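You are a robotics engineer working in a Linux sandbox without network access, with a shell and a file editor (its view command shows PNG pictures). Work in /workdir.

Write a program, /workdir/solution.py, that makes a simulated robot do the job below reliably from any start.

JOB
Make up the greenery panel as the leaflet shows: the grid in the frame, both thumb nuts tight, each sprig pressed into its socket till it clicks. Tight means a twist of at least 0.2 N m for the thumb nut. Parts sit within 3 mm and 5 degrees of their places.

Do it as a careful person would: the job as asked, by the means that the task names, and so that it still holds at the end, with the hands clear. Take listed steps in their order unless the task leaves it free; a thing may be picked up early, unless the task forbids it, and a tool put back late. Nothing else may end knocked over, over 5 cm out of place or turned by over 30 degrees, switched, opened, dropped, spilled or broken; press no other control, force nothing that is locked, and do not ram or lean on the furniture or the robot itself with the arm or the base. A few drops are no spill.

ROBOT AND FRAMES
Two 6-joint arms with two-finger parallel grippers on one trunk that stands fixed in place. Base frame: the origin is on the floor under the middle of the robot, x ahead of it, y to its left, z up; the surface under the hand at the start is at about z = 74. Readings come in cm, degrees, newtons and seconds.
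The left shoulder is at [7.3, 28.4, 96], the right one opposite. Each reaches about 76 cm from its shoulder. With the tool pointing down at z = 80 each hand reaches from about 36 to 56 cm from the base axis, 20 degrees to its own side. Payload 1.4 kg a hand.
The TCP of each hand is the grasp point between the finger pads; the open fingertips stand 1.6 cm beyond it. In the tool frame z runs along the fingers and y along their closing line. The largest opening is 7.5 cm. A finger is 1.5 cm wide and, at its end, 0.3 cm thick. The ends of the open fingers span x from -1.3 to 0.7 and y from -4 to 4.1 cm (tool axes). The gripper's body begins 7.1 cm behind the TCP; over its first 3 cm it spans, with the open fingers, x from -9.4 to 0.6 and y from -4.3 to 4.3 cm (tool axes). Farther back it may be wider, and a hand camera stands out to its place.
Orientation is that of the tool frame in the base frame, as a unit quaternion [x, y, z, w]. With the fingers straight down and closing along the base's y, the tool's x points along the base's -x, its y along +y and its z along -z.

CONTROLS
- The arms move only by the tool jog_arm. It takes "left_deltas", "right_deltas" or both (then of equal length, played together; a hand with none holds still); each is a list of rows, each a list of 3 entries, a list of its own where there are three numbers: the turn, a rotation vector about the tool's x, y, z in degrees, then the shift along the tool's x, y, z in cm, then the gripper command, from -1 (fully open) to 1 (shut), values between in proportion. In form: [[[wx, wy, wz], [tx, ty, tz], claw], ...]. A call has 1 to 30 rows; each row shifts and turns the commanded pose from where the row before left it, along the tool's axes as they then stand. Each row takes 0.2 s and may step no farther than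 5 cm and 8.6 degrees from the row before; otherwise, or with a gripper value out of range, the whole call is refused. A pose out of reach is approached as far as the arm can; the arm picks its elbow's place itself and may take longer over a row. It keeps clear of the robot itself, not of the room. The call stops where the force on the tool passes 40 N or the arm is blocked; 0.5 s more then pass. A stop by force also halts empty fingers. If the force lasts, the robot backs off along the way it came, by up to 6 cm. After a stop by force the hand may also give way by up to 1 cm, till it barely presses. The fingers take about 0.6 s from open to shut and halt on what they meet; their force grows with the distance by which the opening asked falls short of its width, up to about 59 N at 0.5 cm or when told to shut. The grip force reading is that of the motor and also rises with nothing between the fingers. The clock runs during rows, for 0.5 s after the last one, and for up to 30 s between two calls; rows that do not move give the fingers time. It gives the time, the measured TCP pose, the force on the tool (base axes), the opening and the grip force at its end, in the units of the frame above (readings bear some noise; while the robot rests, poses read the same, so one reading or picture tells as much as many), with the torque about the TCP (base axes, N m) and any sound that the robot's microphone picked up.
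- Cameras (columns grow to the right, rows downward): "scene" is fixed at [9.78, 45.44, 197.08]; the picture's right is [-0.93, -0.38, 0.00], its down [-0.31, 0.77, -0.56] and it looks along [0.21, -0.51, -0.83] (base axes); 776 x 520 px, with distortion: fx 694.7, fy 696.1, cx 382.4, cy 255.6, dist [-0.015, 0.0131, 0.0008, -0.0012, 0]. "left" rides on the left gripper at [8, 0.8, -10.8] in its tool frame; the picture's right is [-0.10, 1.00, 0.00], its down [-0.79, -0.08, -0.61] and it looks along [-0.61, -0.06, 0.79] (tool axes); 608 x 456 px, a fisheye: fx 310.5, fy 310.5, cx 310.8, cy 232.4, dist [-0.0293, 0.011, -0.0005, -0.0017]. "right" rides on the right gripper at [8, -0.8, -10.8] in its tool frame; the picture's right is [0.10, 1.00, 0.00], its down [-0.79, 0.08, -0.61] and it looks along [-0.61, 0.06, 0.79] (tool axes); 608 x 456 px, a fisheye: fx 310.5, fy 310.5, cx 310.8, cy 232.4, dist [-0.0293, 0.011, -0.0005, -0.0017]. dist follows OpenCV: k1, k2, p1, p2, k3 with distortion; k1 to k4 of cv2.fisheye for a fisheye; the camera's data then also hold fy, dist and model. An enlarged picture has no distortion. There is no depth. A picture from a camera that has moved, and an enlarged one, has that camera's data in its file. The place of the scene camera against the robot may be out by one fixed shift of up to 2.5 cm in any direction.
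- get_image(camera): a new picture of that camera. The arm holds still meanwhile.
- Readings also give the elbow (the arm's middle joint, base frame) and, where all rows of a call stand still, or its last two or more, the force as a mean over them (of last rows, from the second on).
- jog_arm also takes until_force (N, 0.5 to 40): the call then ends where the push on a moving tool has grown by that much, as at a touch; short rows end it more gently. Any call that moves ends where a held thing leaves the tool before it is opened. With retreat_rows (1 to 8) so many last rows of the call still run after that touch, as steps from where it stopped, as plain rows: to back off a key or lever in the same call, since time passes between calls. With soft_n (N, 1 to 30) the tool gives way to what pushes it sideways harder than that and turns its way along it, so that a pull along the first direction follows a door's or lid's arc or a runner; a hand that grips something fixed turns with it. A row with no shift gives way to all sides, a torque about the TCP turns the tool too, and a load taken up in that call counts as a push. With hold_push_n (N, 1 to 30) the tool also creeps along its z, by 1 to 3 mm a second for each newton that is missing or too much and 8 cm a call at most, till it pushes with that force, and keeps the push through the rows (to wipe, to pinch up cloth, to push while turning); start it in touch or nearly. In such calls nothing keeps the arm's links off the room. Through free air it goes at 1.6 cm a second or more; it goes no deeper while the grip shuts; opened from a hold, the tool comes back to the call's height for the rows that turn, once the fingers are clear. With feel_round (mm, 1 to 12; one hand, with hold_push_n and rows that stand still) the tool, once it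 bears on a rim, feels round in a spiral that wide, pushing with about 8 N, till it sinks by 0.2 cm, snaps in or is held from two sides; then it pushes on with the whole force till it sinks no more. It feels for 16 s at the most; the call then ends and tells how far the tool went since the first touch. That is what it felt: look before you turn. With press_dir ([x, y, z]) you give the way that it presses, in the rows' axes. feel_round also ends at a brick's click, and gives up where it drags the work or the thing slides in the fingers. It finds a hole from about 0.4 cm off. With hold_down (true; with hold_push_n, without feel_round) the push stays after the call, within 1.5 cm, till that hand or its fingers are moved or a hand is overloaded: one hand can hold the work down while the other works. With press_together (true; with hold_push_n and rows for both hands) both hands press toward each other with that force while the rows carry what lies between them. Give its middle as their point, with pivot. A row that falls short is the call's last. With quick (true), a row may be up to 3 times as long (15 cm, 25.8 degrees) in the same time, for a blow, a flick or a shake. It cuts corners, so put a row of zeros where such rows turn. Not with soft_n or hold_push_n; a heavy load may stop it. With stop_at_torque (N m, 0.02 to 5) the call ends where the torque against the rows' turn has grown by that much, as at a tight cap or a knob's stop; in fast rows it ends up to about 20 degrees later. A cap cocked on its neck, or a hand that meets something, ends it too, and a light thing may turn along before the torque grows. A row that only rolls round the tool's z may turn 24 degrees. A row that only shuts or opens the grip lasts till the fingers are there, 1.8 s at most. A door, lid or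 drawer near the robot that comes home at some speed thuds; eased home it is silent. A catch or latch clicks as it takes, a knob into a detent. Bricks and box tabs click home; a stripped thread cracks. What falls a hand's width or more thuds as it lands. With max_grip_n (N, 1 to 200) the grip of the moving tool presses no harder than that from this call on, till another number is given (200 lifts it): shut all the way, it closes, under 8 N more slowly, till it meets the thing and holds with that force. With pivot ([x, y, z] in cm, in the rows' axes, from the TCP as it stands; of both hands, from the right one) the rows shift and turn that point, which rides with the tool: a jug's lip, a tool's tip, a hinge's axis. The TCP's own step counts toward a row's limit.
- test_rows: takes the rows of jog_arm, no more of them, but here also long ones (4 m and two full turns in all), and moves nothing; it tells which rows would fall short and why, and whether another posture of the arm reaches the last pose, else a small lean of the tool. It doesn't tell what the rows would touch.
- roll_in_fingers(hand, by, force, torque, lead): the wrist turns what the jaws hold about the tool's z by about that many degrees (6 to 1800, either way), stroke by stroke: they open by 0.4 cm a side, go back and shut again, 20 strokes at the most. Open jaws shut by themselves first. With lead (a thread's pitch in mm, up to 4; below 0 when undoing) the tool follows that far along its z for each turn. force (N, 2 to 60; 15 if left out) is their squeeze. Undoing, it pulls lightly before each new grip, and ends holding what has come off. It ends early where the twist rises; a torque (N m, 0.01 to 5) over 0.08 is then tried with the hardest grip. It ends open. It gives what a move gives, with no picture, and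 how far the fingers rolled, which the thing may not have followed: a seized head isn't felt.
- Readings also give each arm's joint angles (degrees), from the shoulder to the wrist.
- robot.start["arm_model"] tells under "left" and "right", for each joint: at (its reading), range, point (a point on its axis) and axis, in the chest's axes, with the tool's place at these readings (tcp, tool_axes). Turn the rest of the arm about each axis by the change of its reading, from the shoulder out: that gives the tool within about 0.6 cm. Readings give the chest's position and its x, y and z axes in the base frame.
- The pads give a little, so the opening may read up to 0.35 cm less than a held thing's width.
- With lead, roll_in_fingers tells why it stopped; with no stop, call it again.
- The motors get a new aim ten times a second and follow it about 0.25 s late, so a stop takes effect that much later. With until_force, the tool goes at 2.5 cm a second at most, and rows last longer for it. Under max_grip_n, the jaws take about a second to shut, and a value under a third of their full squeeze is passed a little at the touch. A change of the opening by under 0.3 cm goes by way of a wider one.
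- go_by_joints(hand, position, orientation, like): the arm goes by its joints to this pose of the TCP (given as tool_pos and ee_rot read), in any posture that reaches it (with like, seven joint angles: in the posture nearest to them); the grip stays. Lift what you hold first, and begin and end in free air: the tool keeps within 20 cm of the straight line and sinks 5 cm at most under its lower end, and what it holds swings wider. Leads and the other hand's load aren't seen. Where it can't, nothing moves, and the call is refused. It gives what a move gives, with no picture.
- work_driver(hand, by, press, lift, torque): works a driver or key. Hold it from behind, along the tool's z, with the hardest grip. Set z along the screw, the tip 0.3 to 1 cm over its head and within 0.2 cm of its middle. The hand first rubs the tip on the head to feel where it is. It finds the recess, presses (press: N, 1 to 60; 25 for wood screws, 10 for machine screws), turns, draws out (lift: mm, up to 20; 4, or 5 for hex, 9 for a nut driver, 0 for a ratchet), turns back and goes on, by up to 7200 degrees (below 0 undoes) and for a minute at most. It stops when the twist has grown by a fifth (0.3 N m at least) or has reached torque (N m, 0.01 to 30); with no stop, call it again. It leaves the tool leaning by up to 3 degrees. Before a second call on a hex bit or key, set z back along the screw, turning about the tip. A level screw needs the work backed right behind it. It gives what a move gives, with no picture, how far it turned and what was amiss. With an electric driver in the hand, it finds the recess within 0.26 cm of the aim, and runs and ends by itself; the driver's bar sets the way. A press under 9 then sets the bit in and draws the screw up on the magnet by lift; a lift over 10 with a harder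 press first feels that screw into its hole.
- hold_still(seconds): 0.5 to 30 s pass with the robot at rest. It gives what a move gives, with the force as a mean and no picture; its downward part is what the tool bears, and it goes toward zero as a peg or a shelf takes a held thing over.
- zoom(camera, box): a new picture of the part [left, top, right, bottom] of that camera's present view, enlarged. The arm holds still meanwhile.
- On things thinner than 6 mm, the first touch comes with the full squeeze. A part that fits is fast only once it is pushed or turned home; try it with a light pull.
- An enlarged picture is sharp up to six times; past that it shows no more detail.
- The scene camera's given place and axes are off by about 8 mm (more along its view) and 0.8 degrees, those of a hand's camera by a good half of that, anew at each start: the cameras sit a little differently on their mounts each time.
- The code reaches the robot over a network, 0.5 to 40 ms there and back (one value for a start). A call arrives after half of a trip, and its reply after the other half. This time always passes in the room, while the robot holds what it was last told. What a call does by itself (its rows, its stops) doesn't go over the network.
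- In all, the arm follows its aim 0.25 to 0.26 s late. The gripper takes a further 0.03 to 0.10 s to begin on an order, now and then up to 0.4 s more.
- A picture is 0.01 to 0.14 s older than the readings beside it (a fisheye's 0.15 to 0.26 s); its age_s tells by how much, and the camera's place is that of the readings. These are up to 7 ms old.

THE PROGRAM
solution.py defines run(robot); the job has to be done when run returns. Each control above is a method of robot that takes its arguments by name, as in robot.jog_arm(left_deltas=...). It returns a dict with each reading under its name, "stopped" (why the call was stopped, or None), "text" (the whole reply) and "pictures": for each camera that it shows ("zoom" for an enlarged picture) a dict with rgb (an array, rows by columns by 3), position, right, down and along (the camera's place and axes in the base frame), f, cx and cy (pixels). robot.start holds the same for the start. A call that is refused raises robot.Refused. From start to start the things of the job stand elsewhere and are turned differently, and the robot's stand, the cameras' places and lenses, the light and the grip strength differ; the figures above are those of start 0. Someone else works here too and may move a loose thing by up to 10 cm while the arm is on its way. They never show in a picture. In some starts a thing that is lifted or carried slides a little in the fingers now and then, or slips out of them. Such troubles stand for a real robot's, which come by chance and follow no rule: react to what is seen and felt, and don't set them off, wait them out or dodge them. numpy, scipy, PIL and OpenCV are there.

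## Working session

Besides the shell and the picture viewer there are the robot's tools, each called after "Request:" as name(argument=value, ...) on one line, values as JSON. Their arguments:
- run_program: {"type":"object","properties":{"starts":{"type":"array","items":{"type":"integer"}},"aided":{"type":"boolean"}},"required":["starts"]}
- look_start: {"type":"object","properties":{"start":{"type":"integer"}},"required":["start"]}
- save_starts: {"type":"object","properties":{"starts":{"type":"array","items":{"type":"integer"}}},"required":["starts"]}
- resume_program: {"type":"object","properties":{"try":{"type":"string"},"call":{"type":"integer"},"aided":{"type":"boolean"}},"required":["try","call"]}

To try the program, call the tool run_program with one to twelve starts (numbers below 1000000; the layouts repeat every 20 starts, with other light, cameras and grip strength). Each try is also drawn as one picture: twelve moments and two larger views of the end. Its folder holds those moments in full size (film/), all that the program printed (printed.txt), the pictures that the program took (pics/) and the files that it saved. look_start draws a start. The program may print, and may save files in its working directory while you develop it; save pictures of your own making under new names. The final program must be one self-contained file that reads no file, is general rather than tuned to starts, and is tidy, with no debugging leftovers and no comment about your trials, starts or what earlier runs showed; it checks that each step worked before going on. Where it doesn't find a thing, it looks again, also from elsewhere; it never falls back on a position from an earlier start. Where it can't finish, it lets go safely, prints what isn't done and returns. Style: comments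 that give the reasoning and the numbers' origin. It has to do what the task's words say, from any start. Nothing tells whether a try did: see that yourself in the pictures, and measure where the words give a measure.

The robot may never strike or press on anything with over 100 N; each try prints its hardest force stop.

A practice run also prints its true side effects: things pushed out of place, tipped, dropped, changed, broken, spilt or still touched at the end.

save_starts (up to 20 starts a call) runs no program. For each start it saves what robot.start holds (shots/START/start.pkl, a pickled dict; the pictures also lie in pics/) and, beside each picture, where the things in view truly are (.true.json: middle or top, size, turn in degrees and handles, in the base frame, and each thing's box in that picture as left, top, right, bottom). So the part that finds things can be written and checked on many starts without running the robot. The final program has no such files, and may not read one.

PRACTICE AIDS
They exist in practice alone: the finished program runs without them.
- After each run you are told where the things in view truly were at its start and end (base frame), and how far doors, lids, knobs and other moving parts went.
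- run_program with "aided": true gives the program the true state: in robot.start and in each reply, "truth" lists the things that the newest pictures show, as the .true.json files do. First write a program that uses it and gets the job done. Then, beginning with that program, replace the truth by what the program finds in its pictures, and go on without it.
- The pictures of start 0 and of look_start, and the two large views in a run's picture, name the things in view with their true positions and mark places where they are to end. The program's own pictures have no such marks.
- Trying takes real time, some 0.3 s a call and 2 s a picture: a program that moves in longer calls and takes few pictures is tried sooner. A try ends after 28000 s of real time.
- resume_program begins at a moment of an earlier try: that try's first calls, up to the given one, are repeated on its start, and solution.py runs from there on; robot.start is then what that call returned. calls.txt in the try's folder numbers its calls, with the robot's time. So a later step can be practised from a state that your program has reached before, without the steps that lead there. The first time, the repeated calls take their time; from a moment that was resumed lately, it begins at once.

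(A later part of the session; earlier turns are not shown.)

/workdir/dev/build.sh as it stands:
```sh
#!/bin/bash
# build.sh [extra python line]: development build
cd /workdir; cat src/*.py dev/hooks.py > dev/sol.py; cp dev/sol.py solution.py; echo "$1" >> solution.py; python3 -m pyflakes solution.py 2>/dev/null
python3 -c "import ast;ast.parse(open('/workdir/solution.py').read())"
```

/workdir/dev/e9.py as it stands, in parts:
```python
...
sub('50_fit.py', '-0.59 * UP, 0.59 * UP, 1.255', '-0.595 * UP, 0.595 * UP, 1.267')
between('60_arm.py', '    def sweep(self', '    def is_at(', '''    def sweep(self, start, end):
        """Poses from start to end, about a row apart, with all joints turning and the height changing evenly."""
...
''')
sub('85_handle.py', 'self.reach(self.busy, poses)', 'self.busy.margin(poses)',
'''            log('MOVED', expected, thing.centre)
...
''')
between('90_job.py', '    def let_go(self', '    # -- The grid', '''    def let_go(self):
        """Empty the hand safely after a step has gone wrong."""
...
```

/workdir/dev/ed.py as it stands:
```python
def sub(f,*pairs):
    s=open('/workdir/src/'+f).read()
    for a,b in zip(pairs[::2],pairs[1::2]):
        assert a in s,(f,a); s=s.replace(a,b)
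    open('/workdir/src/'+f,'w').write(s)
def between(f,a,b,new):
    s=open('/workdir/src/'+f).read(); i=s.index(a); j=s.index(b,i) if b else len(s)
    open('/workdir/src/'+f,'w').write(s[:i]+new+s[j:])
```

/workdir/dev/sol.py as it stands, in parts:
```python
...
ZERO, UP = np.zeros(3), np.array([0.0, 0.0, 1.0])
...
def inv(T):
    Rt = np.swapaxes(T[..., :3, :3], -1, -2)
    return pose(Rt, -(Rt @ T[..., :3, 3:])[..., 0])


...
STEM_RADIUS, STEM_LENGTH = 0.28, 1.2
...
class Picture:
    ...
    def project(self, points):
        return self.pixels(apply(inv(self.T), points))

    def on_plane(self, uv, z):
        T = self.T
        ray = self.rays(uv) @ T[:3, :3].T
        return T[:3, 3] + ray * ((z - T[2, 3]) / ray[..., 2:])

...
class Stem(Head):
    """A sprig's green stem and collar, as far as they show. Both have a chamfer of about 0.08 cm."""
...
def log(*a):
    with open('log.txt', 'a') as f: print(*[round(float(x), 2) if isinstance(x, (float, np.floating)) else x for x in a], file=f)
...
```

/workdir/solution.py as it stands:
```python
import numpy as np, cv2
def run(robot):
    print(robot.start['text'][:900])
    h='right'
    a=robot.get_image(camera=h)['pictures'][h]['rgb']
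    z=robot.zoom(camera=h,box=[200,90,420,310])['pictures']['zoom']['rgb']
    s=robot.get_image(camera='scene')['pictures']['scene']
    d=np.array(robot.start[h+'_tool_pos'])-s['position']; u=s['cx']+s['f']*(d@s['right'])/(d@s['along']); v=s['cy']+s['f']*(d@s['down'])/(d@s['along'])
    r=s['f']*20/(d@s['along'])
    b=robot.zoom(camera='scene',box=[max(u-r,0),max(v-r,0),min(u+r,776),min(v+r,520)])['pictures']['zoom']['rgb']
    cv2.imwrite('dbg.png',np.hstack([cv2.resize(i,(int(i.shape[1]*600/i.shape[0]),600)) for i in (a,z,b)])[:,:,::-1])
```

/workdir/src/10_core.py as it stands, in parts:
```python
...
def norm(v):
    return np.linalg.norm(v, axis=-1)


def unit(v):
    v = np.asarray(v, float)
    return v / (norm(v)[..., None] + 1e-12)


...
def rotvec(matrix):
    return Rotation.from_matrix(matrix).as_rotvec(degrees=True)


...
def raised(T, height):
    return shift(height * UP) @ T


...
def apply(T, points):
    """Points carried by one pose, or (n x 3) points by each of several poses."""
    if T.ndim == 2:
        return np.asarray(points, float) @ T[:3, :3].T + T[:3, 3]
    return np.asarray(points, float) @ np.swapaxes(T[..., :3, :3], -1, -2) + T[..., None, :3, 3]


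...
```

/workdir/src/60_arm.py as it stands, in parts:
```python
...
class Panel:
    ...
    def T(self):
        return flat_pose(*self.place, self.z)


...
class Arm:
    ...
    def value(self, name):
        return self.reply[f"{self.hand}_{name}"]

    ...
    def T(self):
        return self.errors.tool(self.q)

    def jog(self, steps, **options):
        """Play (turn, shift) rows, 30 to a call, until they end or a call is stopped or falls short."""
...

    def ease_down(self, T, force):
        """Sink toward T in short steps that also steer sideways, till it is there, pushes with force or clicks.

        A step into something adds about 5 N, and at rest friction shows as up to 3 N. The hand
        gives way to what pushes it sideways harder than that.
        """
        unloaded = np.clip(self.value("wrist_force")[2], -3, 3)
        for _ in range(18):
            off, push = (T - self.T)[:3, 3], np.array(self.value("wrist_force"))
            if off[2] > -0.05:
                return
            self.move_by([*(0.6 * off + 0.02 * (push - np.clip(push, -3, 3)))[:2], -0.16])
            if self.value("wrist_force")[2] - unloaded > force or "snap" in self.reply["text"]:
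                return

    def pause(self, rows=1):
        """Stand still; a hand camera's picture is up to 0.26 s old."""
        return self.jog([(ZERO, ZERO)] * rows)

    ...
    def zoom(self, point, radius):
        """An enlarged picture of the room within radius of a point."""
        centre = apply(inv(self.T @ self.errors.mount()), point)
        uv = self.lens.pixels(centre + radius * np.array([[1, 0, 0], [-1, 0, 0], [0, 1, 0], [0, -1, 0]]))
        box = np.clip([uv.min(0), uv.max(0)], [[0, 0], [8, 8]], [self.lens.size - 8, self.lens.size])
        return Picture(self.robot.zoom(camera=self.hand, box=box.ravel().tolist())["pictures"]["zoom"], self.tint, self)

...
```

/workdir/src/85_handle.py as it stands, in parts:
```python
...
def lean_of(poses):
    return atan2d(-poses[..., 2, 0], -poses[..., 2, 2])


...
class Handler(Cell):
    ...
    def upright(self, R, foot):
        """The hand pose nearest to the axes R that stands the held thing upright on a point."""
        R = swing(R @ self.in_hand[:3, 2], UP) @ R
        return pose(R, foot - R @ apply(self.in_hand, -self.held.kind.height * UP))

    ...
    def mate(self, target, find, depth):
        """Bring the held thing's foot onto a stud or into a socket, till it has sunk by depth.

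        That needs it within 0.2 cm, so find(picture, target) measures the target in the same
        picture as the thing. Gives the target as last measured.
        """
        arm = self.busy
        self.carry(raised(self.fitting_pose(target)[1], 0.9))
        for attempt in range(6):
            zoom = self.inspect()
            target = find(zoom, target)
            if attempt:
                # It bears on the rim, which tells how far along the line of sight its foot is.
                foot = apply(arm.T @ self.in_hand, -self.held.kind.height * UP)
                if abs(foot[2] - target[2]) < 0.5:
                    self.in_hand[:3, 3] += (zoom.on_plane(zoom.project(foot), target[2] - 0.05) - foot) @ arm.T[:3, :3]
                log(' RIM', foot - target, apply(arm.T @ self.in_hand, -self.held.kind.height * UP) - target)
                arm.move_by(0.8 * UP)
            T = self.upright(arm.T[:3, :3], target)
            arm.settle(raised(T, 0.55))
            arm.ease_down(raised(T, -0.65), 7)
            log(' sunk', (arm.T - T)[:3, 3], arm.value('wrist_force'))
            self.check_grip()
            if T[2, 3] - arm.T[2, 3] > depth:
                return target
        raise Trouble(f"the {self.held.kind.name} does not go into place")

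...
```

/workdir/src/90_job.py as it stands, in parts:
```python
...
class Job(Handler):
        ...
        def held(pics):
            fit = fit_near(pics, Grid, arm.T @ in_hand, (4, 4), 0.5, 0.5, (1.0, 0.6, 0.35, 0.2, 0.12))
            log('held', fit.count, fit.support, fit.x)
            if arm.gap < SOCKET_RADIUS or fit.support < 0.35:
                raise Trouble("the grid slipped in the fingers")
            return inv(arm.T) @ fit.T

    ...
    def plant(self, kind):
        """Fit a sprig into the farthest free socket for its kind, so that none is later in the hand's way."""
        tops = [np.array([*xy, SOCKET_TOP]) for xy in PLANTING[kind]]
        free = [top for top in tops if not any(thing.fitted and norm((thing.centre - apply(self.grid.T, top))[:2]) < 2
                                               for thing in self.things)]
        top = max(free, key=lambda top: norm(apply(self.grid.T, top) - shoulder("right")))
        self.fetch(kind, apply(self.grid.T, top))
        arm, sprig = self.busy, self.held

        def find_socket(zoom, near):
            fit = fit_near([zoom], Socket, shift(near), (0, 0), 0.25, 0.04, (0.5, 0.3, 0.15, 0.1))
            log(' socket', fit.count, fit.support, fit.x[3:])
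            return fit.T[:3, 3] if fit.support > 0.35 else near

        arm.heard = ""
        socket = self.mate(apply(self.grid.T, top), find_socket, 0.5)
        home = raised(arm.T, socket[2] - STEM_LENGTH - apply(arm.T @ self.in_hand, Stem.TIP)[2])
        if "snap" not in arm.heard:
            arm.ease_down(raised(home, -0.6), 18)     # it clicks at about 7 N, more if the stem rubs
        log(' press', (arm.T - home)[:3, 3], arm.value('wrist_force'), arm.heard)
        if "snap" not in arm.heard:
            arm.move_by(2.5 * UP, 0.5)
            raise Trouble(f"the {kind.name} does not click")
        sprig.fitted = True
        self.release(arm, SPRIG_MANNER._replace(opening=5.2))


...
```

Request:
resume_program(try="031_start41", call=820)

```text
start 41: the program ran to its end; ended at 1151 s after 4 calls; force stops 0; side effects: sprig box1 is still touched; picture: runs/032_start41/film.png
truly, at the start (base frame, cm): lattice grid middle [36.9, 7.1, 74.9], turned -143.0 degrees; thumb nut middle [21.0, -45.9, 75.0], turned 174.0 degrees; thumb nut middle [57.3, -31.0, 75.0], turned -90.0 degrees; boxwood sprig middle [34.5, -58.0, 76.7], turned -152.0 degrees; purple flower sprig middle [36.0, -43.3, 76.8], turned -135.0 degrees; yellow grass sprig middle [26.7, -44.7, 77.1], turned -90.0 degrees; boxwood sprig middle [58.2, -58.5, 76.7], turned 65.0 degrees; yellow grass sprig middle [42.9, -51.3, 77.1], turned -90.0 degrees; white flower sprig middle [25.8, -20.1, 76.7], turned 79.0 degrees; yellow grass sprig middle [64.7, -45.8, 76.7], turned -45.0 degrees; boxwood sprig middle [26.7, -51.3, 77.1], turned -90.0 degrees; yellow grass sprig middle [27.1, -28.3, 76.7], turned -141.0 degrees; purple flower sprig middle [49.4, -59.2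, 76.7], turned 111.0 degrees; boxwood sprig middle [55.8, -42.7, 76.7], turned 60.0 degrees; sprig holder middle [40.2, -48.0, 74.8], turned -90.0 degrees; wall frame middle [44.2, -23.0, 75.3], turned -90.0 degrees
truly, at the end (base frame, cm): lattice grid middle [44.1, -23.1, 75.8], turned 90.0 degrees; thumb nut middle [44.3, -11.9, 76.7], turned 161.0 degrees; thumb nut middle [44.1, -34.3, 76.7], turned -147.0 degrees; boxwood sprig middle [50.2, -33.3, 78.3], turned -109.0 degrees; purple flower sprig middle [38.2, -26.4, 78.3], turned -97.0 degrees; yellow grass sprig middle [50.0, -26.5, 78.3], turned 40.0 degrees; boxwood sprig middle [58.2, -58.5, 76.7], turned 65.0 degrees; yellow grass sprig middle [38.2, -19.6, 78.3], turned 0.0 degrees; white flower sprig middle [44.1, -23.1, 78.3], turned -2.0 degrees; yellow grass sprig middle [44.1, -29.9, 78.3], turned 44.0 degrees; boxwood sprig middle [26.7, -51.3, 77.1], turned -90.0 degrees; yellow grass sprig middle [44.2, -16.3, 78.3], turned -8.0 degrees; purple flower sprig middle [50.0, -19.7, 78.3], turned -159.0 degrees; boxwood sprig middle [50.1, -12.9, 78.3], turned 31.0 degrees; wall frame middle [44.2, -23.1, 75.3], turned -90.0 degrees; sprig holder middle [40.2, -48.0, 74.8], turned -90.0 degrees
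truly, parts that move: brown box right lid wing turns from 90 (shut) to 0 (open) degrees: 0 at the start, 0 to 0 on the way, 0 at the end; brown box right back ear turns from 90 (shut) to 0 (open) degrees: 0 at the start, 0 to 0 on the way, 0 at the end; brown box lid flap turns from 90 (shut) to 0 (open) degrees: 0 at the start, 0 to 0 on the way, 0 at the end; brown box lid turns from 90 (shut) to 0 (open) degrees: 0 at the start, 0 to 0 on the way, 0 at the end; brown box back wall turns from 90 (shut) to 0 (open) degrees: -0 at the start, -0 to -0 on the way, -0 at the end
time_s: 1151.1
left_tool_pos: [23.95, 42.61, 96.22]
left_ee_rot: [-0.426, 0.905, 0.004, -0.005]
left_wrist_force: [0.4, 0.0, 0.8]
left_moment: [0.01, -0.03, 0.02]
left_finger_gap: 7.5
left_grasp_force: 0.0
left_joint angles: [-37.4, -1.6, 0.0, 110.3, 71.7, 90.5, 13.1]
left_elbow: [7.01, 30.8, 122.4]
right_tool_pos: [49.59, -32.72, 78.49]
right_ee_rot: [0.259, 0.876, 0.346, 0.213]
right_wrist_force: [-9.4, -7.8, 20.7]
right_moment: [-0.33, -0.06, -0.07]
right_finger_gap: 3.93
right_grasp_force: 33.8
right_joint angles: [-19.8, 42.0, 0.0, 109.2, 1.1, 49.2, 23.6]
right_elbow: [24.5, -36.6, 115.58]
right joints allow a turn about the tool's z of: [90.0, -140.0]
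chest position: [-0.04, -0.0, 96.0]
chest axes: [[1.0, 0.0, 0.0005], [0.0, 1.0, 0.0], [-0.0005, 0.0, 1.0]]
```

Request:
resume_program(try="029_start59", call=1146)

```text
start 59: the program ran to its end; ended at 1621 s after 4 calls; force stops 0; side effects: sprig box4 is still touched; picture: runs/033_start59/film.png
truly, at the start (base frame, cm): lattice grid middle [22.1, 48.7, 74.9], turned 40.0 degrees; thumb nut middle [23.7, 3.9, 75.0], turned 178.0 degrees; thumb nut middle [55.9, -18.3, 75.0], turned -75.0 degrees; boxwood sprig middle [51.9, -13.6, 77.1], turned -45.0 degrees; purple flower sprig middle [54.9, -1.3, 77.1], turned -45.0 degrees; yellow grass sprig middle [35.6, -11.2, 76.7], turned 52.0 degrees; boxwood sprig middle [66.6, -8.5, 76.7], turned 122.0 degrees; yellow grass sprig middle [59.5, -5.9, 77.1], turned -45.0 degrees; white flower sprig middle [74.2, 13.3, 76.7], turned 89.0 degrees; yellow grass sprig middle [40.3, -2.0, 76.7], turned 33.0 degrees; boxwood sprig middle [41.6, -16.1, 76.7], turned -74.0 degrees; yellow grass sprig middle [61.4, -14.2, 76.7], turned 33.0 degrees; purple flower sprig middle [32.2, -0.3, 76.7], turned 176.0 degrees; boxwood sprig middle [73.3, -2.0, 76.7], turned 32.0 degrees; wall frame middle [40.4, 15.0, 75.3], turned -45.0 degrees; leaflet middle [58.3, 38.5, 87.3], turned -38.0 degrees
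truly, at the end (base frame, cm): lattice grid middle [40.5, 15.1, 75.8], turned -45.0 degrees; thumb nut middle [32.6, 23.0, 76.7], turned -84.0 degrees; thumb nut middle [48.4, 7.2, 76.7], turned -9.0 degrees; boxwood sprig middle [29.1, 18.1, 78.3], turned 75.0 degrees; purple flower sprig middle [38.7, 8.5, 78.3], turned -55.0 degrees; yellow grass sprig middle [47.1, 16.8, 78.3], turned 152.0 degrees; boxwood sprig middle [51.9, 12.0, 78.3], turned -20.0 degrees; yellow grass sprig middle [33.9, 13.3, 78.3], turned 25.0 degrees; white flower sprig middle [40.5, 15.1, 78.3], turned 128.0 degrees; yellow grass sprig middle [45.3, 10.2, 78.3], turned -127.0 degrees; boxwood sprig middle [37.5, 26.4, 78.3], turned -33.0 degrees; yellow grass sprig middle [35.7, 19.9, 78.3], turned 142.0 degrees; purple flower sprig middle [42.3, 21.6, 78.3], turned -4.0 degrees; boxwood sprig middle [43.5, 4.0, 78.3], turned 59.0 degrees; wall frame middle [40.5, 15.1, 75.3], turned -45.0 degrees; sprig holder middle [55.3, -5.5, 74.8], turned -45.0 degrees
truly, parts that move: brown box left lid wing turns from 90 (shut) to 0 (open) degrees: 0 at the start, 0 to 0 on the way, 0 at the end
time_s: 1620.8
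left_tool_pos: [25.06, 42.91, 96.44]
left_ee_rot: [-0.431, 0.902, -0.001, 0.006]
left_wrist_force: [0.5, 0.2, -0.6]
left_moment: [-0.02, 0.02, -0.03]
left_finger_gap: 5.21
left_grasp_force: 0.0
left_joint angles: [-37.0, -0.4, 0.0, 108.5, 71.3, 89.8, 14.2]
left_elbow: [7.39, 31.12, 122.4]
right_tool_pos: [43.62, 3.11, 78.22]
right_ee_rot: [0.656, -0.562, -0.096, -0.495]
right_wrist_force: [-4.4, -4.1, 12.1]
right_moment: [-0.02, 0.17, -0.02]
right_finger_gap: 4.26
right_grasp_force: 32.2
right_joint angles: [39.0, 41.5, 0.0, 125.5, -45.8, 71.5, -49.3]
right_elbow: [21.21, -17.69, 115.8]
right joints allow a turn about the tool's z of: [170.0, -60.0]
chest position: [-0.01, 0.01, 96.0]
chest axes: [[1.0, 0.0, 0.0002], [0.0, 1.0, 0.0001], [-0.0002, -0.0001, 1.0]]
```

```bash
cd /workdir && python3 -c "
import cv2,numpy as np
a=[cv2.imread(f) for f in ('runs/032_start41/dbg.png','runs/033_start59/dbg.png')]
cv2.imwrite('view/a.png',np.vstack([cv2.resize(i,(1800,540)) for i in a]))"
```

```text
(no output)
```

View /workdir/view/a.png

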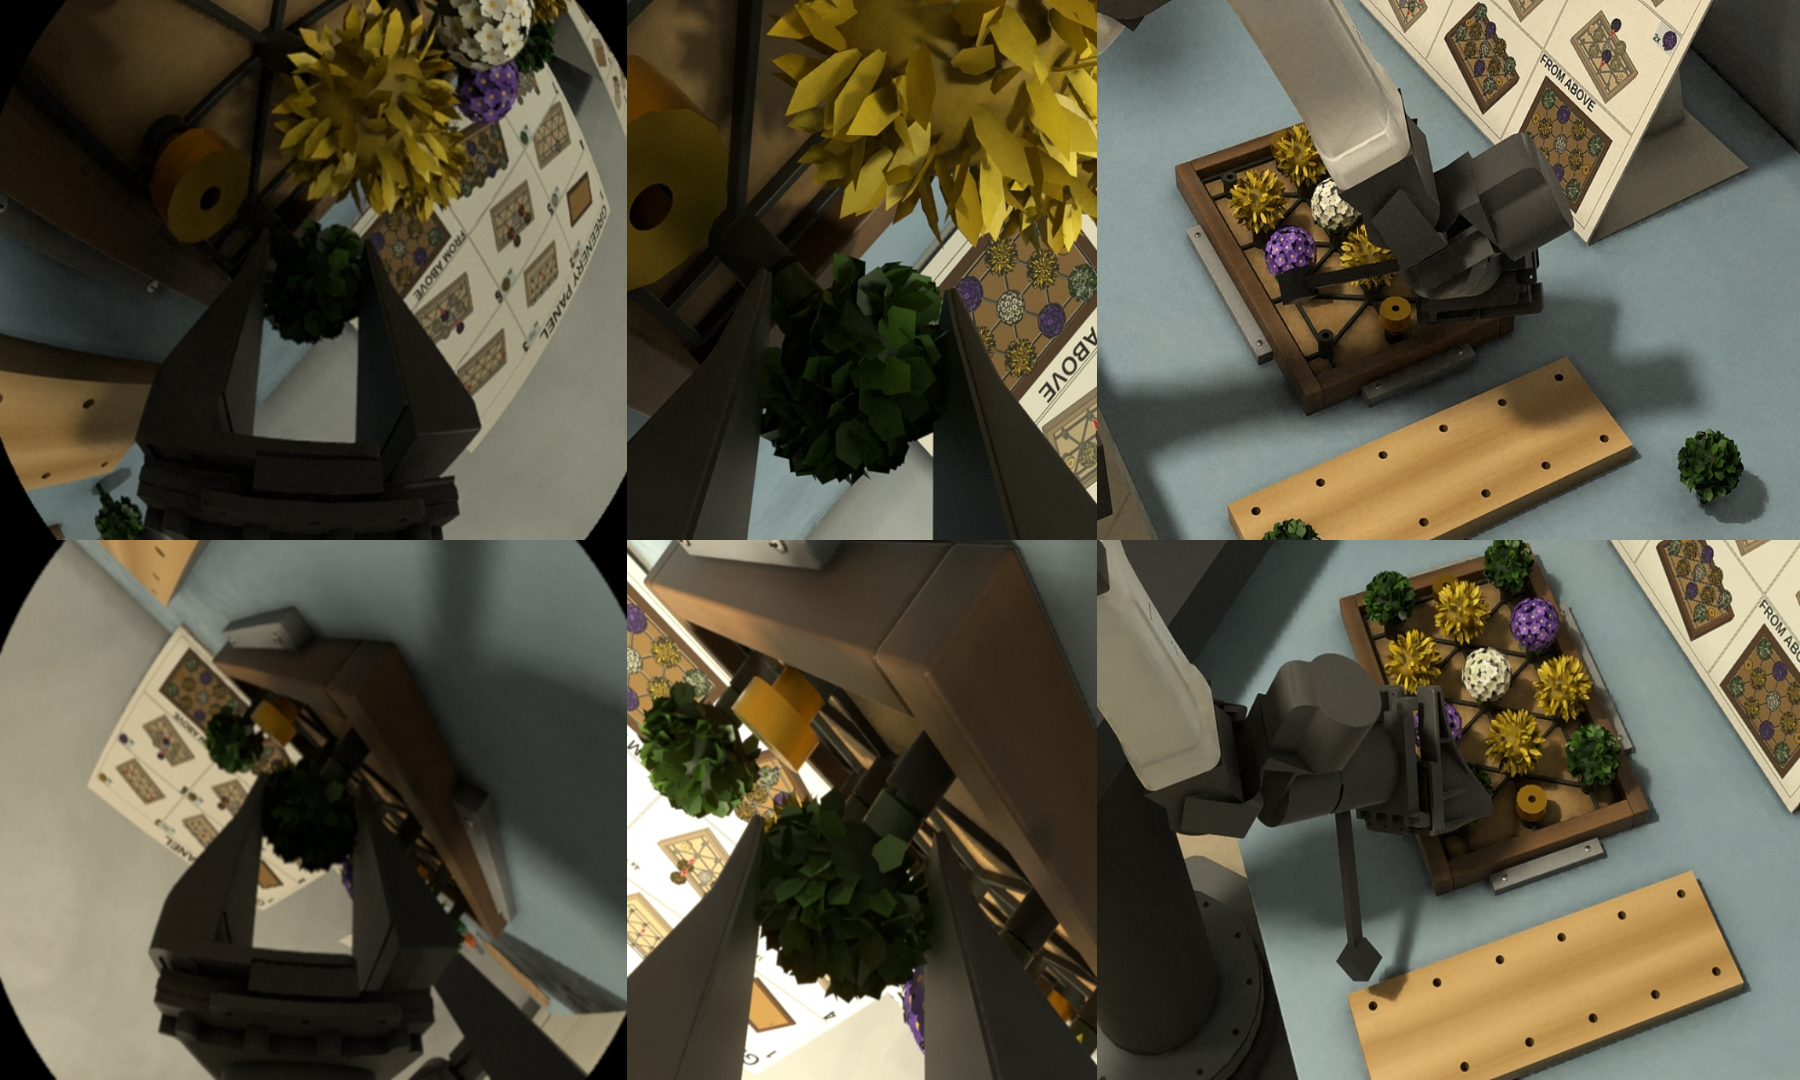

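```bash
cd /workdir/dev && cat > e10.py <<'E'
from ed import *
between('60_arm.py', '    def ease_down(', '    def pause(', '''    def ease_down(self, T, force):
        """Sink toward T in short steps, till it is there, pushes with force or clicks.

        A step into something adds up to 5 N, and at rest friction shows as up to 3 N. The hand
        gives way to what pushes it sideways harder than that. The wrist bends by some degrees
        under the push, which each step turns back: a sprig that leans does not click.
        """
        unloaded = np.clip(self.value("wrist_force")[2], -3, 3)
        for _ in range(22):
            off, push = (T - self.T)[:3, 3], np.array(self.value("wrist_force"))
            if off[2] > -0.05:
                return
            way = [*(0.6 * off + 0.02 * (push - np.clip(push, -3, 3)))[:2], -0.16]
            self.jog([(0.6 * rotvec((inv(self.T) @ T)[:3, :3]), way @ self.T[:3, :3])])
            if self.value("wrist_force")[2] - unloaded > force or "snap" in self.reply["text"]:
                return

''')
sub('90_job.py', '''        home = raised(arm.T, socket[2] - STEM_LENGTH - apply(arm.T @ self.in_hand, Stem.TIP)[2])
''', '''        home = self.upright(arm.T[:3, :3], [*apply(arm.T @ self.in_hand, Stem.TIP)[:2], socket[2] - STEM_LENGTH])
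''', "log(' press', (arm.T - home)[:3, 3],", "log(' press', (arm.T - home)[:3, 3], rotvec((inv(home) @ arm.T)[:3, :3]), int(lean_of(home)),")
sub('85_handle.py', '''                # It bears on the rim, which tells how far along the line of sight its foot is.
                foot = apply(arm.T @ self.in_hand, -self.held.kind.height * UP)
                if abs(foot[2] - target[2]) < 0.5:
                    self.in_hand[:3, 3] += (zoom.on_plane(zoom.project(foot), target[2] - 0.05) - foot) @ arm.T[:3, :3]
''', '''                # It bears on the rim, which tells whether its foot is nearer to the camera or farther.
                foot = apply(arm.T @ self.in_hand, -self.held.kind.height * UP)
                way = zoom.on_plane(zoom.project(foot), target[2] - 0.05) - foot
                self.in_hand[:3, 3] += min(norm(way), 0.2) * unit(way) @ arm.T[:3, :3]
''')
E
python3 e10.py; cd ..; dev/build.sh "STEP_CALLS=400"; cat > dev/sum.sh <<'E'
#!/bin/bash
# sum.sh run: the notable lines of each try
for d in /workdir/runs/$(printf %03d $1)_start*; do echo "## ${d##*/}"; awk '/^==/{s=$0; sub(/ [0-9.]+ [0-9.]+$/,"",s)} /^(TROUBLE|BLOCKED|PATHCLEAR|SHORT| RIM|  NOTE|  STOP|MOVED|ASIDE|HALTED|ABORT|lay|Traceback)/{if(s!=""){printf "\n%s:", s; s=""}; if($1~/lay|MOVED|RIM|ASIDE|HALTED/) printf " %s",$1; else printf " <%s>", substr($0,1,130)} END{print ""}' $d/log.txt | sed -E 's/ +/ /g' | grep -v '^$'; done
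E
chmod +x dev/sum.sh
```

```text
(no output)
```

Request:
run_program(starts=[45,46,47,49,50,51,52,53])

```text
start 45: the program ran to its end; ended at 1121 s after 809 calls; force stops 0; side effects: none; picture: runs/034_start45/film.png
truly, at the start (base frame, cm): lattice grid middle [40.8, 16.5, 74.9], turned -1.0 degrees; thumb nut middle [24.3, 3.8, 75.0], turned 56.0 degrees; thumb nut middle [26.3, -12.1, 75.0], turned -153.0 degrees; boxwood sprig middle [32.1, -41.3, 77.1], turned -90.0 degrees; purple flower sprig middle [27.8, -19.9, 76.7], turned 27.0 degrees; yellow grass sprig middle [26.9, -49.9, 76.7], turned -20.0 degrees; boxwood sprig middle [62.0, -45.2, 76.7], turned 88.0 degrees; yellow grass sprig middle [42.7, -43.6, 76.7], turned -54.0 degrees; white flower sprig middle [37.5, -34.7, 77.1], turned -90.0 degrees; yellow grass sprig middle [56.5, -36.2, 76.7], turned 167.0 degrees; boxwood sprig middle [24.0, -29.7, 76.7], turned 170.0 degrees; yellow grass sprig middle [34.1, -49.7, 76.7], turned 66.0 degrees; purple flower sprig middle [32.1, -34.7, 77.1], turned -90.0 degrees; boxwood sprig middle [44.9, -32.1, 76.7], turned -112.0 degrees; wall frame middle [44.2, -13.0, 75.3], turned -90.0 degrees; sprig holder middle [40.2, -38.0, 74.8], turned -90.0 degrees
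truly, at the end (base frame, cm): lattice grid middle [44.2, -13.0, 75.8], turned -91.0 degrees; thumb nut middle [44.1, -24.2, 76.7], turned -70.0 degrees; thumb nut middle [44.3, -1.8, 76.7], turned -82.0 degrees; boxwood sprig middle [38.2, -23.2, 78.3], turned -30.0 degrees; purple flower sprig middle [50.2, -9.7, 78.3], turned 87.0 degrees; yellow grass sprig middle [50.1, -16.5, 78.3], turned 120.0 degrees; boxwood sprig middle [50.0, -23.3, 78.3], turned 128.0 degrees; yellow grass sprig middle [44.2, -19.8, 78.3], turned 86.0 degrees; white flower sprig middle [44.2, -13.0, 78.3], turned -140.0 degrees; yellow grass sprig middle [38.4, -9.6, 78.3], turned -133.0 degrees; boxwood sprig middle [38.4, -2.8, 78.3], turned -111.0 degrees; yellow grass sprig middle [44.3, -6.2, 78.3], turned -114.0 degrees; purple flower sprig middle [38.3, -16.4, 78.3], turned -70.0 degrees; boxwood sprig middle [50.2, -2.9, 78.3], turned 28.0 degrees; brown box right lid wing middle [27.5, 49.9, 74.1], turned to 0.0 degrees (shut 90.0, open 0.0); brown box lid flap middle [37.2, 40.0, 74.1], turned to 0.0 degrees (shut 90.0, open 0.0)
truly, parts that move: brown box lid flap turns from 90 (shut) to 0 (open) degrees: 0 at the start, 0 to 0 on the way, 0 at the end; brown box right lid wing turns from 90 (shut) to 0 (open) degrees: 0 at the start, 0 to 0 on the way, 0 at the end; brown box lid turns from 90 (shut) to 0 (open) degrees: 0 at the start, 0 to 0 on the way, 0 at the end
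thumb nut 1: the nut is not down on the grid
The panel is made up.

start 46: the program ran to its end; ended at 1351 s after 979 calls; force stops 0; side effects: none; picture: runs/034_start46/film.png
truly, at the start (base frame, cm): lattice grid middle [33.3, 9.9, 74.9], turned 77.0 degrees; thumb nut middle [30.8, -34.1, 75.0], turned -83.0 degrees; thumb nut middle [27.7, -11.3, 75.0], turned -160.0 degrees; boxwood sprig middle [31.8, -48.6, 77.1], turned -92.0 degrees; purple flower sprig middle [42.8, -42.3, 77.1], turned -92.0 degrees; yellow grass sprig middle [30.0, -23.9, 76.7], turned -118.0 degrees; boxwood sprig middle [62.4, -55.2, 76.7], turned -146.0 degrees; yellow grass sprig middle [25.0, -34.8, 76.7], turned 88.0 degrees; white flower sprig middle [31.5, -56.0, 76.7], turned -107.0 degrees; yellow grass sprig middle [52.5, -54.0, 76.7], turned 85.0 degrees; boxwood sprig middle [23.2, -56.3, 76.7], turned 155.0 degrees; yellow grass sprig middle [39.0, -57.5, 76.7], turned -174.0 degrees; purple flower sprig middle [32.0, -42.0, 77.1], turned -92.0 degrees; boxwood sprig middle [48.2, -42.5, 77.1], turned -92.0 degrees; sprig holder middle [40.0, -45.5, 74.8], turned -92.0 degrees; wall frame middle [44.2, -23.0, 75.3], turned -90.0 degrees
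truly, at the end (base frame, cm): lattice grid middle [44.3, -23.0, 75.8], turned 90.0 degrees; thumb nut middle [44.2, -34.2, 76.7], turned -89.0 degrees; thumb nut middle [44.3, -11.8, 76.7], turned -95.0 degrees; boxwood sprig middle [50.1, -33.2, 78.3], turned -52.0 degrees; purple flower sprig middle [50.2, -19.6, 78.3], turned -110.0 degrees; yellow grass sprig middle [38.4, -19.6, 78.3], turned -77.0 degrees; boxwood sprig middle [38.3, -33.2, 78.3], turned -73.0 degrees; yellow grass sprig middle [50.2, -26.4, 78.3], turned 177.0 degrees; white flower sprig middle [44.3, -23.0, 78.3], turned -27.0 degrees; yellow grass sprig middle [44.3, -29.8, 78.3], turned -136.0 degrees; boxwood sprig middle [38.5, -12.8, 78.3], turned -86.0 degrees; yellow grass sprig middle [44.3, -16.2, 78.3], turned -17.0 degrees; purple flower sprig middle [38.4, -26.4, 78.3], turned 178.0 degrees; boxwood sprig middle [50.3, -12.8, 78.3], turned -32.0 degrees; brown box right lid wing middle [27.5, 39.9, 74.1], turned to 0.0 degrees (shut 90.0, open 0.0); brown box right back ear middle [26.5, 51.0, 74.1], turned to 0.0 degrees (shut 90.0, open 0.0)
truly, parts that move: brown box lid flap turns from 90 (shut) to 0 (open) degrees: 0 at the start, 0 to 0 on the way, 0 at the end; brown box right lid wing turns from 90 (shut) to 0 (open) degrees: 0 at the start, 0 to 0 on the way, 0 at the end; brown box lid turns from 90 (shut) to 0 (open) degrees: 0 at the start, 0 to 0 on the way, 0 at the end; brown box back wall turns from 90 (shut) to 0 (open) degrees: -0 at the start, -0 to -0 on the way, -0 at the end; brown box right back ear turns from 90 (shut) to 0 (open) degrees: 0 at the start, 0 to 0 on the way, 0 at the end
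boxwood sprig 4: the boxwood sprig does not click
The panel is made up.

start 47: the program ran to its end; ended at 1198 s after 884 calls; force stops 0; side effects: none; picture: runs/034_start47/film.png
truly, at the start (base frame, cm): lattice grid middle [47.3, 21.6, 74.9], turned -4.0 degrees; thumb nut middle [62.9, -11.0, 75.0], turned -10.0 degrees; thumb nut middle [32.3, 3.1, 75.0], turned 17.0 degrees; boxwood sprig middle [51.9, -43.0, 76.7], turned -165.0 degrees; purple flower sprig middle [70.8, -38.8, 76.7], turned 139.0 degrees; yellow grass sprig middle [31.7, -29.7, 77.1], turned -90.0 degrees; boxwood sprig middle [53.3, -36.3, 77.1], turned -90.0 degrees; yellow grass sprig middle [47.9, -36.3, 77.1], turned -90.0 degrees; white flower sprig middle [37.1, -44.2, 76.7], turned -85.0 degrees; yellow grass sprig middle [71.1, -32.8, 76.7], turned 101.0 degrees; boxwood sprig middle [43.7, -44.7, 76.7], turned 6.0 degrees; yellow grass sprig middle [33.1, -21.5, 76.7], turned 153.0 degrees; purple flower sprig middle [30.4, -41.6, 76.7], turned -27.0 degrees; boxwood sprig middle [51.9, -26.9, 76.7], turned 53.0 degrees; purple tier middle [35.7, -55.0, 76.5], turned -90.0 degrees; sprig holder middle [45.2, -33.0, 74.8], turned -90.0 degrees
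truly, at the end (base frame, cm): lattice grid middle [49.2, -8.0, 75.8], turned -91.0 degrees; thumb nut middle [49.1, -19.2, 76.7], turned 22.0 degrees; thumb nut middle [49.3, 3.2, 76.7], turned 72.0 degrees; boxwood sprig middle [55.0, -18.3, 78.3], turned -75.0 degrees; purple flower sprig middle [43.2, -11.4, 78.3], turned 139.0 degrees; yellow grass sprig middle [55.0, -11.5, 78.3], turned 9.0 degrees; boxwood sprig middle [43.2, -18.2, 78.3], turned 59.0 degrees; yellow grass sprig middle [49.1, -14.8, 78.3], turned -10.0 degrees; white flower sprig middle [49.2, -8.0, 78.3], turned -5.0 degrees; yellow grass sprig middle [43.3, -4.6, 78.3], turned -55.0 degrees; yellow grass sprig middle [49.3, -1.2, 78.3], turned -88.0 degrees; purple flower sprig middle [55.1, -4.7, 78.3], turned 132.0 degrees; boxwood sprig middle [55.2, 2.1, 78.3], turned 44.0 degrees; brown box right lid wing middle [32.5, 54.9, 74.1], turned to 0.0 degrees (shut 90.0, open 0.0); purple tier middle [35.7, -55.0, 76.5], turned -90.0 degrees; brown box lid flap middle [42.2, 45.0, 74.1], turned to 0.0 degrees (shut 90.0, open 0.0)
truly, parts that move: brown box right lid wing turns from 90 (shut) to 0 (open) degrees: 0 at the start, 0 to 0 on the way, 0 at the end; brown box lid flap turns from 90 (shut) to 0 (open) degrees: 0 at the start, 0 to 0 on the way, 0 at the end
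The panel is made up.

start 49: the program ran to its end; ended at 1125 s after 780 calls; force stops 0; side effects: none; picture: runs/034_start49/film.png
truly, at the start (base frame, cm): lattice grid middle [39.3, 23.4, 74.9], turned 7.0 degrees; thumb nut middle [24.4, -4.1, 75.0], turned 35.0 degrees; thumb nut middle [30.9, -10.5, 75.0], turned 115.0 degrees; boxwood sprig middle [32.1, -31.3, 77.1], turned -90.0 degrees; purple flower sprig middle [45.5, -22.4, 76.7], turned 71.0 degrees; yellow grass sprig middle [24.7, -27.6, 76.6], turned 114.0 degrees; boxwood sprig middle [51.4, -33.6, 76.7], turned 102.0 degrees; yellow grass sprig middle [42.9, -31.3, 77.1], turned -90.0 degrees; white flower sprig middle [41.6, -38.9, 76.7], turned -156.0 degrees; yellow grass sprig middle [53.7, -24.7, 77.1], turned -90.0 degrees; boxwood sprig middle [23.2, -39.0, 76.7], turned -46.0 degrees; yellow grass sprig middle [66.3, -25.0, 76.7], turned 87.0 degrees; purple flower sprig middle [34.1, -21.9, 76.7], turned 142.0 degrees; boxwood sprig middle [33.0, -38.6, 76.7], turned -110.0 degrees; wall frame middle [44.2, -3.0, 75.3], turned -90.0 degrees; sprig holder middle [40.2, -28.0, 74.8], turned -90.0 degrees
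truly, at the end (base frame, cm): lattice grid middle [44.3, -2.9, 75.8], turned -91.0 degrees; thumb nut middle [44.3, 8.2, 76.7], turned -29.0 degrees; thumb nut middle [44.1, -14.2, 76.7], turned 121.0 degrees; boxwood sprig middle [38.2, -13.0, 78.3], turned 30.0 degrees; purple flower sprig middle [38.3, -6.2, 78.3], turned 172.0 degrees; yellow grass sprig middle [50.1, -6.4, 78.3], turned 175.0 degrees; boxwood sprig middle [38.5, 7.4, 78.3], turned 64.0 degrees; yellow grass sprig middle [44.2, -9.7, 78.3], turned 51.0 degrees; white flower sprig middle [44.3, -2.9, 78.3], turned -26.0 degrees; yellow grass sprig middle [38.4, 0.6, 78.3], turned -79.0 degrees; boxwood sprig middle [50.3, 7.2, 78.3], turned 123.0 degrees; yellow grass sprig middle [44.3, 3.9, 78.3], turned 127.0 degrees; purple flower sprig middle [50.2, 0.4, 78.3], turned -78.0 degrees; boxwood sprig middle [50.0, -13.2, 78.3], turned 10.0 degrees; purple tier middle [30.7, -50.0, 76.5], turned -90.0 degrees; brown box lid flap middle [37.2, 50.0, 74.1], turned to 0.0 degrees (shut 90.0, open 0.0)
truly, parts that move: brown box lid flap turns from 90 (shut) to 0 (open) degrees: 0 at the start, 0 to 0 on the way, 0 at the end; brown box right lid wing turns from 90 (shut) to 0 (open) degrees: 0 at the start, 0 to 0 on the way, 0 at the end; brown box lid turns from 90 (shut) to 0 (open) degrees: 0 at the start, 0 to 0 on the way, 0 at the end
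The panel is made up.

start 50: the program ran to its end; ended at 1206 s after 885 calls; force stops 0; side effects: none; picture: runs/034_start50/film.png
truly, at the start (base frame, cm): lattice grid middle [43.7, 23.2, 74.9], turned 128.0 degrees; thumb nut middle [36.0, -13.5, 75.0], turned -134.0 degrees; thumb nut middle [31.0, 1.2, 75.0], turned 153.0 degrees; boxwood sprig middle [37.1, -36.3, 77.1], turned -90.0 degrees; purple flower sprig middle [31.5, -23.3, 76.7], turned 9.0 degrees; yellow grass sprig middle [43.4, -44.7, 76.7], turned -101.0 degrees; boxwood sprig middle [53.3, -36.3, 77.1], turned -90.0 degrees; yellow grass sprig middle [50.9, -26.0, 76.0], turned 68.0 degrees; white flower sprig middle [42.5, -29.7, 77.1], turned -90.0 degrees; yellow grass sprig middle [58.7, -29.7, 77.1], turned -90.0 degrees; boxwood sprig middle [27.5, -30.9, 76.7], turned -120.0 degrees; yellow grass sprig middle [42.5, -36.3, 77.1], turned -90.0 degrees; purple flower sprig middle [55.0, -43.5, 76.7], turned 142.0 degrees; boxwood sprig middle [65.1, -34.3, 76.7], turned -109.0 degrees; wall frame middle [49.2, -8.0, 75.3], turned -90.0 degrees; sprig holder middle [45.2, -33.0, 74.8], turned -90.0 degrees
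truly, at the end (base frame, cm): lattice grid middle [49.3, -7.9, 75.8], turned 90.0 degrees; thumb nut middle [49.1, -19.1, 76.7], turned -173.0 degrees; thumb nut middle [49.3, 3.3, 76.7], turned -121.0 degrees; boxwood sprig middle [43.4, 2.3, 78.3], turned 61.0 degrees; purple flower sprig middle [55.2, -4.5, 78.3], turned 79.0 degrees; yellow grass sprig middle [55.2, -11.3, 78.3], turned 29.0 degrees; boxwood sprig middle [43.3, -18.1, 78.3], turned 70.0 degrees; yellow grass sprig middle [43.4, -4.5, 78.3], turned 5.0 degrees; white flower sprig middle [49.3, -7.9, 78.3], turned 30.0 degrees; yellow grass sprig middle [49.2, -14.7, 78.3], turned -70.0 degrees; boxwood sprig middle [55.1, -18.1, 78.3], turned -21.0 degrees; yellow grass sprig middle [49.3, -1.1, 78.3], turned -20.0 degrees; purple flower sprig middle [43.4, -11.3, 78.3], turned -79.0 degrees; boxwood sprig middle [55.2, 2.3, 78.3], turned -70.0 degrees; brown box right lid wing middle [32.5, 54.9, 74.1], turned to 0.0 degrees (shut 90.0, open 0.0); purple tier middle [35.7, -55.0, 76.5], turned -90.0 degrees
truly, parts that move: brown box lid flap turns from 90 (shut) to 0 (open) degrees: 0 at the start, 0 to 0 on the way, 0 at the end; brown box right lid wing turns from 90 (shut) to 0 (open) degrees: 0 at the start, 0 to 0 on the way, 0 at the end; brown box lid turns from 90 (shut) to 0 (open) degrees: 0 at the start, 0 to 0 on the way, 0 at the end
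yellow sprig 4: the yellow sprig does not go into place
The panel is made up.

start 51: the program ran to its end; ended at 1187 s after 885 calls; force stops 0; side effects: none; picture: runs/034_start51/film.png
truly, at the start (base frame, cm): lattice grid middle [45.6, 4.0, 74.9], turned 134.0 degrees; thumb nut middle [25.4, -14.1, 75.0], turned -124.0 degrees; thumb nut middle [62.8, -43.4, 75.0], turned 126.0 degrees; boxwood sprig middle [32.1, -58.8, 76.7], turned -109.0 degrees; purple flower sprig middle [61.4, -66.6, 76.7], turned -63.0 degrees; yellow grass sprig middle [32.7, -20.0, 76.7], turned 53.0 degrees; boxwood sprig middle [53.3, -56.3, 77.1], turned -90.0 degrees; yellow grass sprig middle [32.5, -41.2, 76.7], turned -96.0 degrees; white flower sprig middle [53.9, -65.0, 76.7], turned 26.0 degrees; yellow grass sprig middle [65.2, -57.0, 76.7], turned 37.0 degrees; boxwood sprig middle [46.9, -64.4, 76.7], turned -96.0 degrees; yellow grass sprig middle [42.5, -56.3, 77.1], turned -90.0 degrees; purple flower sprig middle [30.1, -28.3, 76.7], turned 74.0 degrees; boxwood sprig middle [39.0, -45.9, 76.2], turned 145.0 degrees; purple tier middle [35.7, -75.0, 76.5], turned -90.0 degrees; sprig holder middle [45.2, -53.0, 74.8], turned -90.0 degrees
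truly, at the end (base frame, cm): lattice grid middle [49.2, -28.0, 75.8], turned -90.0 degrees; thumb nut middle [49.1, -16.8, 76.7], turned -173.0 degrees; thumb nut middle [49.1, -39.2, 76.7], turned 94.0 degrees; boxwood sprig middle [43.3, -17.7, 78.3], turned -29.0 degrees; purple flower sprig middle [43.3, -31.3, 78.3], turned 17.0 degrees; yellow grass sprig middle [55.1, -31.4, 78.3], turned 123.0 degrees; boxwood sprig middle [43.3, -38.1, 78.3], turned 29.0 degrees; yellow grass sprig middle [49.2, -21.2, 78.3], turned 54.0 degrees; white flower sprig middle [49.2, -28.0, 78.3], turned 17.0 degrees; yellow grass sprig middle [49.2, -34.8, 78.3], turned 97.0 degrees; boxwood sprig middle [55.1, -17.8, 78.3], turned -6.0 degrees; yellow grass sprig middle [43.3, -24.5, 78.3], turned 100.0 degrees; purple flower sprig middle [55.1, -24.6, 78.3], turned 154.0 degrees; boxwood sprig middle [55.1, -38.2, 78.3], turned 157.0 degrees; brown box right back ear middle [31.5, 46.0, 74.1], turned to 0.0 degrees (shut 90.0, open 0.0); brown box right lid wing middle [32.5, 34.9, 74.1], turned to 0.0 degrees (shut 90.0, open 0.0)
truly, parts that move: brown box lid flap turns from 90 (shut) to 0 (open) degrees: 0 at the start, 0 to 0 on the way, 0 at the end; brown box right lid wing turns from 90 (shut) to 0 (open) degrees: 0 at the start, 0 to 0 on the way, 0 at the end; brown box lid turns from 90 (shut) to 0 (open) degrees: 0 at the start, 0 to 0 on the way, 0 at the end; brown box right side turns from 90 (shut) to 0 (open) degrees: -0 at the start, -0 to -0 on the way, -0 at the end; brown box right back ear turns from 90 (shut) to 0 (open) degrees: 0 at the start, 0 to 0 on the way, 0 at the end
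The panel is made up.

start 52: the program ran to its end; ended at 1145 s after 864 calls; force stops 0; side effects: none; picture: runs/034_start52/film.png
truly, at the start (base frame, cm): lattice grid middle [41.6, 8.7, 74.9], turned -29.0 degrees; thumb nut middle [35.8, -21.7, 75.0], turned -166.0 degrees; thumb nut middle [41.9, -9.6, 75.0], turned -95.0 degrees; boxwood sprig middle [63.9, -42.7, 76.7], turned -23.0 degrees; purple flower sprig middle [30.0, -21.3, 76.7], turned 2.0 degrees; yellow grass sprig middle [26.0, -39.5, 76.7], turned -128.0 degrees; boxwood sprig middle [44.4, -62.7, 76.7], turned 180.0 degrees; yellow grass sprig middle [51.3, -66.0, 76.7], turned 52.0 degrees; white flower sprig middle [62.8, -33.4, 76.7], turned -171.0 degrees; yellow grass sprig middle [33.0, -63.7, 76.7], turned 94.0 degrees; boxwood sprig middle [33.5, -41.9, 76.7], turned -152.0 degrees; yellow grass sprig middle [28.7, -54.7, 76.7], turned -135.0 degrees; purple flower sprig middle [65.6, -64.1, 76.7], turned -155.0 degrees; boxwood sprig middle [68.0, -55.3, 76.7], turned -139.0 degrees; sprig holder middle [45.2, -53.0, 74.8], turned -90.0 degrees; wall frame middle [49.2, -28.0, 75.3], turned -90.0 degrees
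truly, at the end (base frame, cm): lattice grid middle [49.3, -27.9, 75.8], turned 89.0 degrees; thumb nut middle [49.1, -39.2, 76.7], turned 148.0 degrees; thumb nut middle [49.3, -16.8, 76.7], turned -10.0 degrees; boxwood sprig middle [43.5, -17.6, 78.3], turned -43.0 degrees; purple flower sprig middle [55.2, -24.6, 78.3], turned 52.0 degrees; yellow grass sprig middle [49.2, -34.7, 78.3], turned -68.0 degrees; boxwood sprig middle [55.0, -38.2, 78.3], turned -60.0 degrees; yellow grass sprig middle [55.1, -31.4, 78.3], turned 111.0 degrees; white flower sprig middle [49.3, -27.9, 78.3], turned -122.0 degrees; yellow grass sprig middle [43.4, -24.4, 78.3], turned -67.0 degrees; boxwood sprig middle [55.3, -17.8, 78.3], turned -53.0 degrees; yellow grass sprig middle [49.3, -21.1, 78.3], turned 45.0 degrees; purple flower sprig middle [43.3, -31.2, 78.3], turned -115.0 degrees; boxwood sprig middle [43.2, -38.0, 78.3], turned -53.0 degrees; brown box right back ear middle [31.5, 46.0, 74.1], turned to 0.0 degrees (shut 90.0, open 0.0); brown box right lid wing middle [32.5, 34.9, 74.1], turned to 0.0 degrees (shut 90.0, open 0.0)
truly, parts that move: brown box lid flap turns from 90 (shut) to 0 (open) degrees: 0 at the start, 0 to 0 on the way, 0 at the end; brown box right lid wing turns from 90 (shut) to 0 (open) degrees: 0 at the start, 0 to 0 on the way, 0 at the end; brown box lid turns from 90 (shut) to 0 (open) degrees: 0 at the start, 0 to 0 on the way, 0 at the end; brown box back wall turns from 90 (shut) to 0 (open) degrees: -0 at the start, -0 to -0 on the way, -0 at the end; brown box right back ear turns from 90 (shut) to 0 (open) degrees: 0 at the start, 0 to 0 on the way, 0 at the end; brown box right side turns from 90 (shut) to 0 (open) degrees: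 -0 at the start, -0 to -0 on the way, -0 at the end
boxwood sprig 4: the boxwood sprig does not click
The panel is made up.

start 53: the program ran to its end; ended at 1075 s after 776 calls; force stops 0; side effects: none; picture: runs/034_start53/film.png
truly, at the start (base frame, cm): lattice grid middle [47.9, 8.0, 74.9], turned -5.0 degrees; thumb nut middle [29.4, -30.6, 75.0], turned -27.0 degrees; thumb nut middle [30.3, -7.3, 75.0], turned -119.0 degrees; boxwood sprig middle [32.1, -51.3, 77.1], turned -90.0 degrees; purple flower sprig middle [36.7, -58.4, 76.7], turned -52.0 degrees; yellow grass sprig middle [55.1, -53.6, 76.7], turned -22.0 degrees; boxwood sprig middle [56.1, -44.4, 76.7], turned 102.0 degrees; yellow grass sprig middle [27.5, -58.9, 76.7], turned 57.0 degrees; white flower sprig middle [39.4, -42.1, 76.7], turned -101.0 degrees; yellow grass sprig middle [55.1, -60.7, 76.7], turned 21.0 degrees; boxwood sprig middle [26.4, -22.6, 76.7], turned -55.0 degrees; yellow grass sprig middle [37.5, -51.3, 77.1], turned -90.0 degrees; purple flower sprig middle [30.1, -42.3, 76.7], turned -5.0 degrees; boxwood sprig middle [58.4, -32.7, 76.7], turned 111.0 degrees; sprig holder middle [40.2, -48.0, 74.8], turned -90.0 degrees; wall frame middle [44.2, -23.0, 75.3], turned -90.0 degrees
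truly, at the end (base frame, cm): lattice grid middle [44.3, -23.0, 75.8], turned -91.0 degrees; thumb nut middle [44.2, -34.2, 76.7], turned -4.0 degrees; thumb nut middle [44.3, -11.8, 76.7], turned -54.0 degrees; boxwood sprig middle [38.3, -33.1, 78.3], turned 100.0 degrees; purple flower sprig middle [38.3, -26.3, 78.3], turned 15.0 degrees; yellow grass sprig middle [44.2, -29.8, 78.3], turned -12.0 degrees; boxwood sprig middle [38.5, -12.7, 78.3], turned 52.0 degrees; yellow grass sprig middle [50.1, -26.4, 78.3], turned -173.0 degrees; white flower sprig middle [44.3, -23.0, 78.3], turned -171.0 degrees; yellow grass sprig middle [44.3, -16.2, 78.3], turned 121.0 degrees; boxwood sprig middle [50.1, -33.2, 78.3], turned -115.0 degrees; yellow grass sprig middle [38.4, -19.5, 78.3], turned -90.0 degrees; purple flower sprig middle [50.2, -19.6, 78.3], turned -34.0 degrees; boxwood sprig middle [50.3, -12.8, 78.3], turned 151.0 degrees; brown box right lid wing middle [27.5, 39.9, 74.1], turned to 0.0 degrees (shut 90.0, open 0.0); brown box right back ear middle [26.5, 51.0, 74.1], turned to 0.0 degrees (shut 90.0, open 0.0)
truly, parts that move: brown box lid flap turns from 90 (shut) to 0 (open) degrees: 0 at the start, 0 to 0 on the way, 0 at the end; brown box right lid wing turns from 90 (shut) to 0 (open) degrees: 0 at the start, 0 to 0 on the way, 0 at the end; brown box lid turns from 90 (shut) to 0 (open) degrees: 0 at the start, 0 to 0 on the way, 0 at the end; brown box back wall turns from 90 (shut) to 0 (open) degrees: -0 at the start, -0 to -0 on the way, -0 at the end; brown box right back ear turns from 90 (shut) to 0 (open) degrees: 0 at the start, 0 to 0 on the way, 0 at the end
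The panel is made up.
```

```bash
cd /workdir; dev/sum.sh 34
```

```text
## 034_start45
== thumb nut 1: RIM <TROUBLE the nut is not down on the grid>
## 034_start46
== yellow sprig 1: RIM RIM
== yellow sprig 2: < NOTE 418 heard: thud> MOVED lay MOVED HALTED lay
== boxwood sprig 4: <TROUBLE the boxwood sprig does not click> lay
## 034_start47
== thumb nut 1: RIM
== yellow sprig 4: lay
== purple sprig 2: RIM RIM RIM
== boxwood sprig 3: RIM RIM RIM
## 034_start49
== thumb nut 2: RIM
== yellow sprig 1: RIM
## 034_start50
== thumb nut 1: MOVED RIM
== yellow sprig 4: RIM RIM RIM RIM RIM <TROUBLE the yellow sprig does not go into place> lay
## 034_start51
== thumb nut 2: RIM RIM
== yellow sprig 1: RIM
== purple sprig 2: RIM
== boxwood sprig 2: lay
## 034_start52
== purple sprig 2: RIM RIM
== boxwood sprig 4: RIM <TROUBLE the boxwood sprig does not click> lay <SHORT [30.57 -2.54 77.49] [30.33 -2.24 77.53] [ 53.05 38.18 100.19 39.43 82.81 -62.01] [ 53.53 37.01 104.38 37.16 88.01 -66.>
## 034_start53
== thumb nut 1: RIM RIM
```

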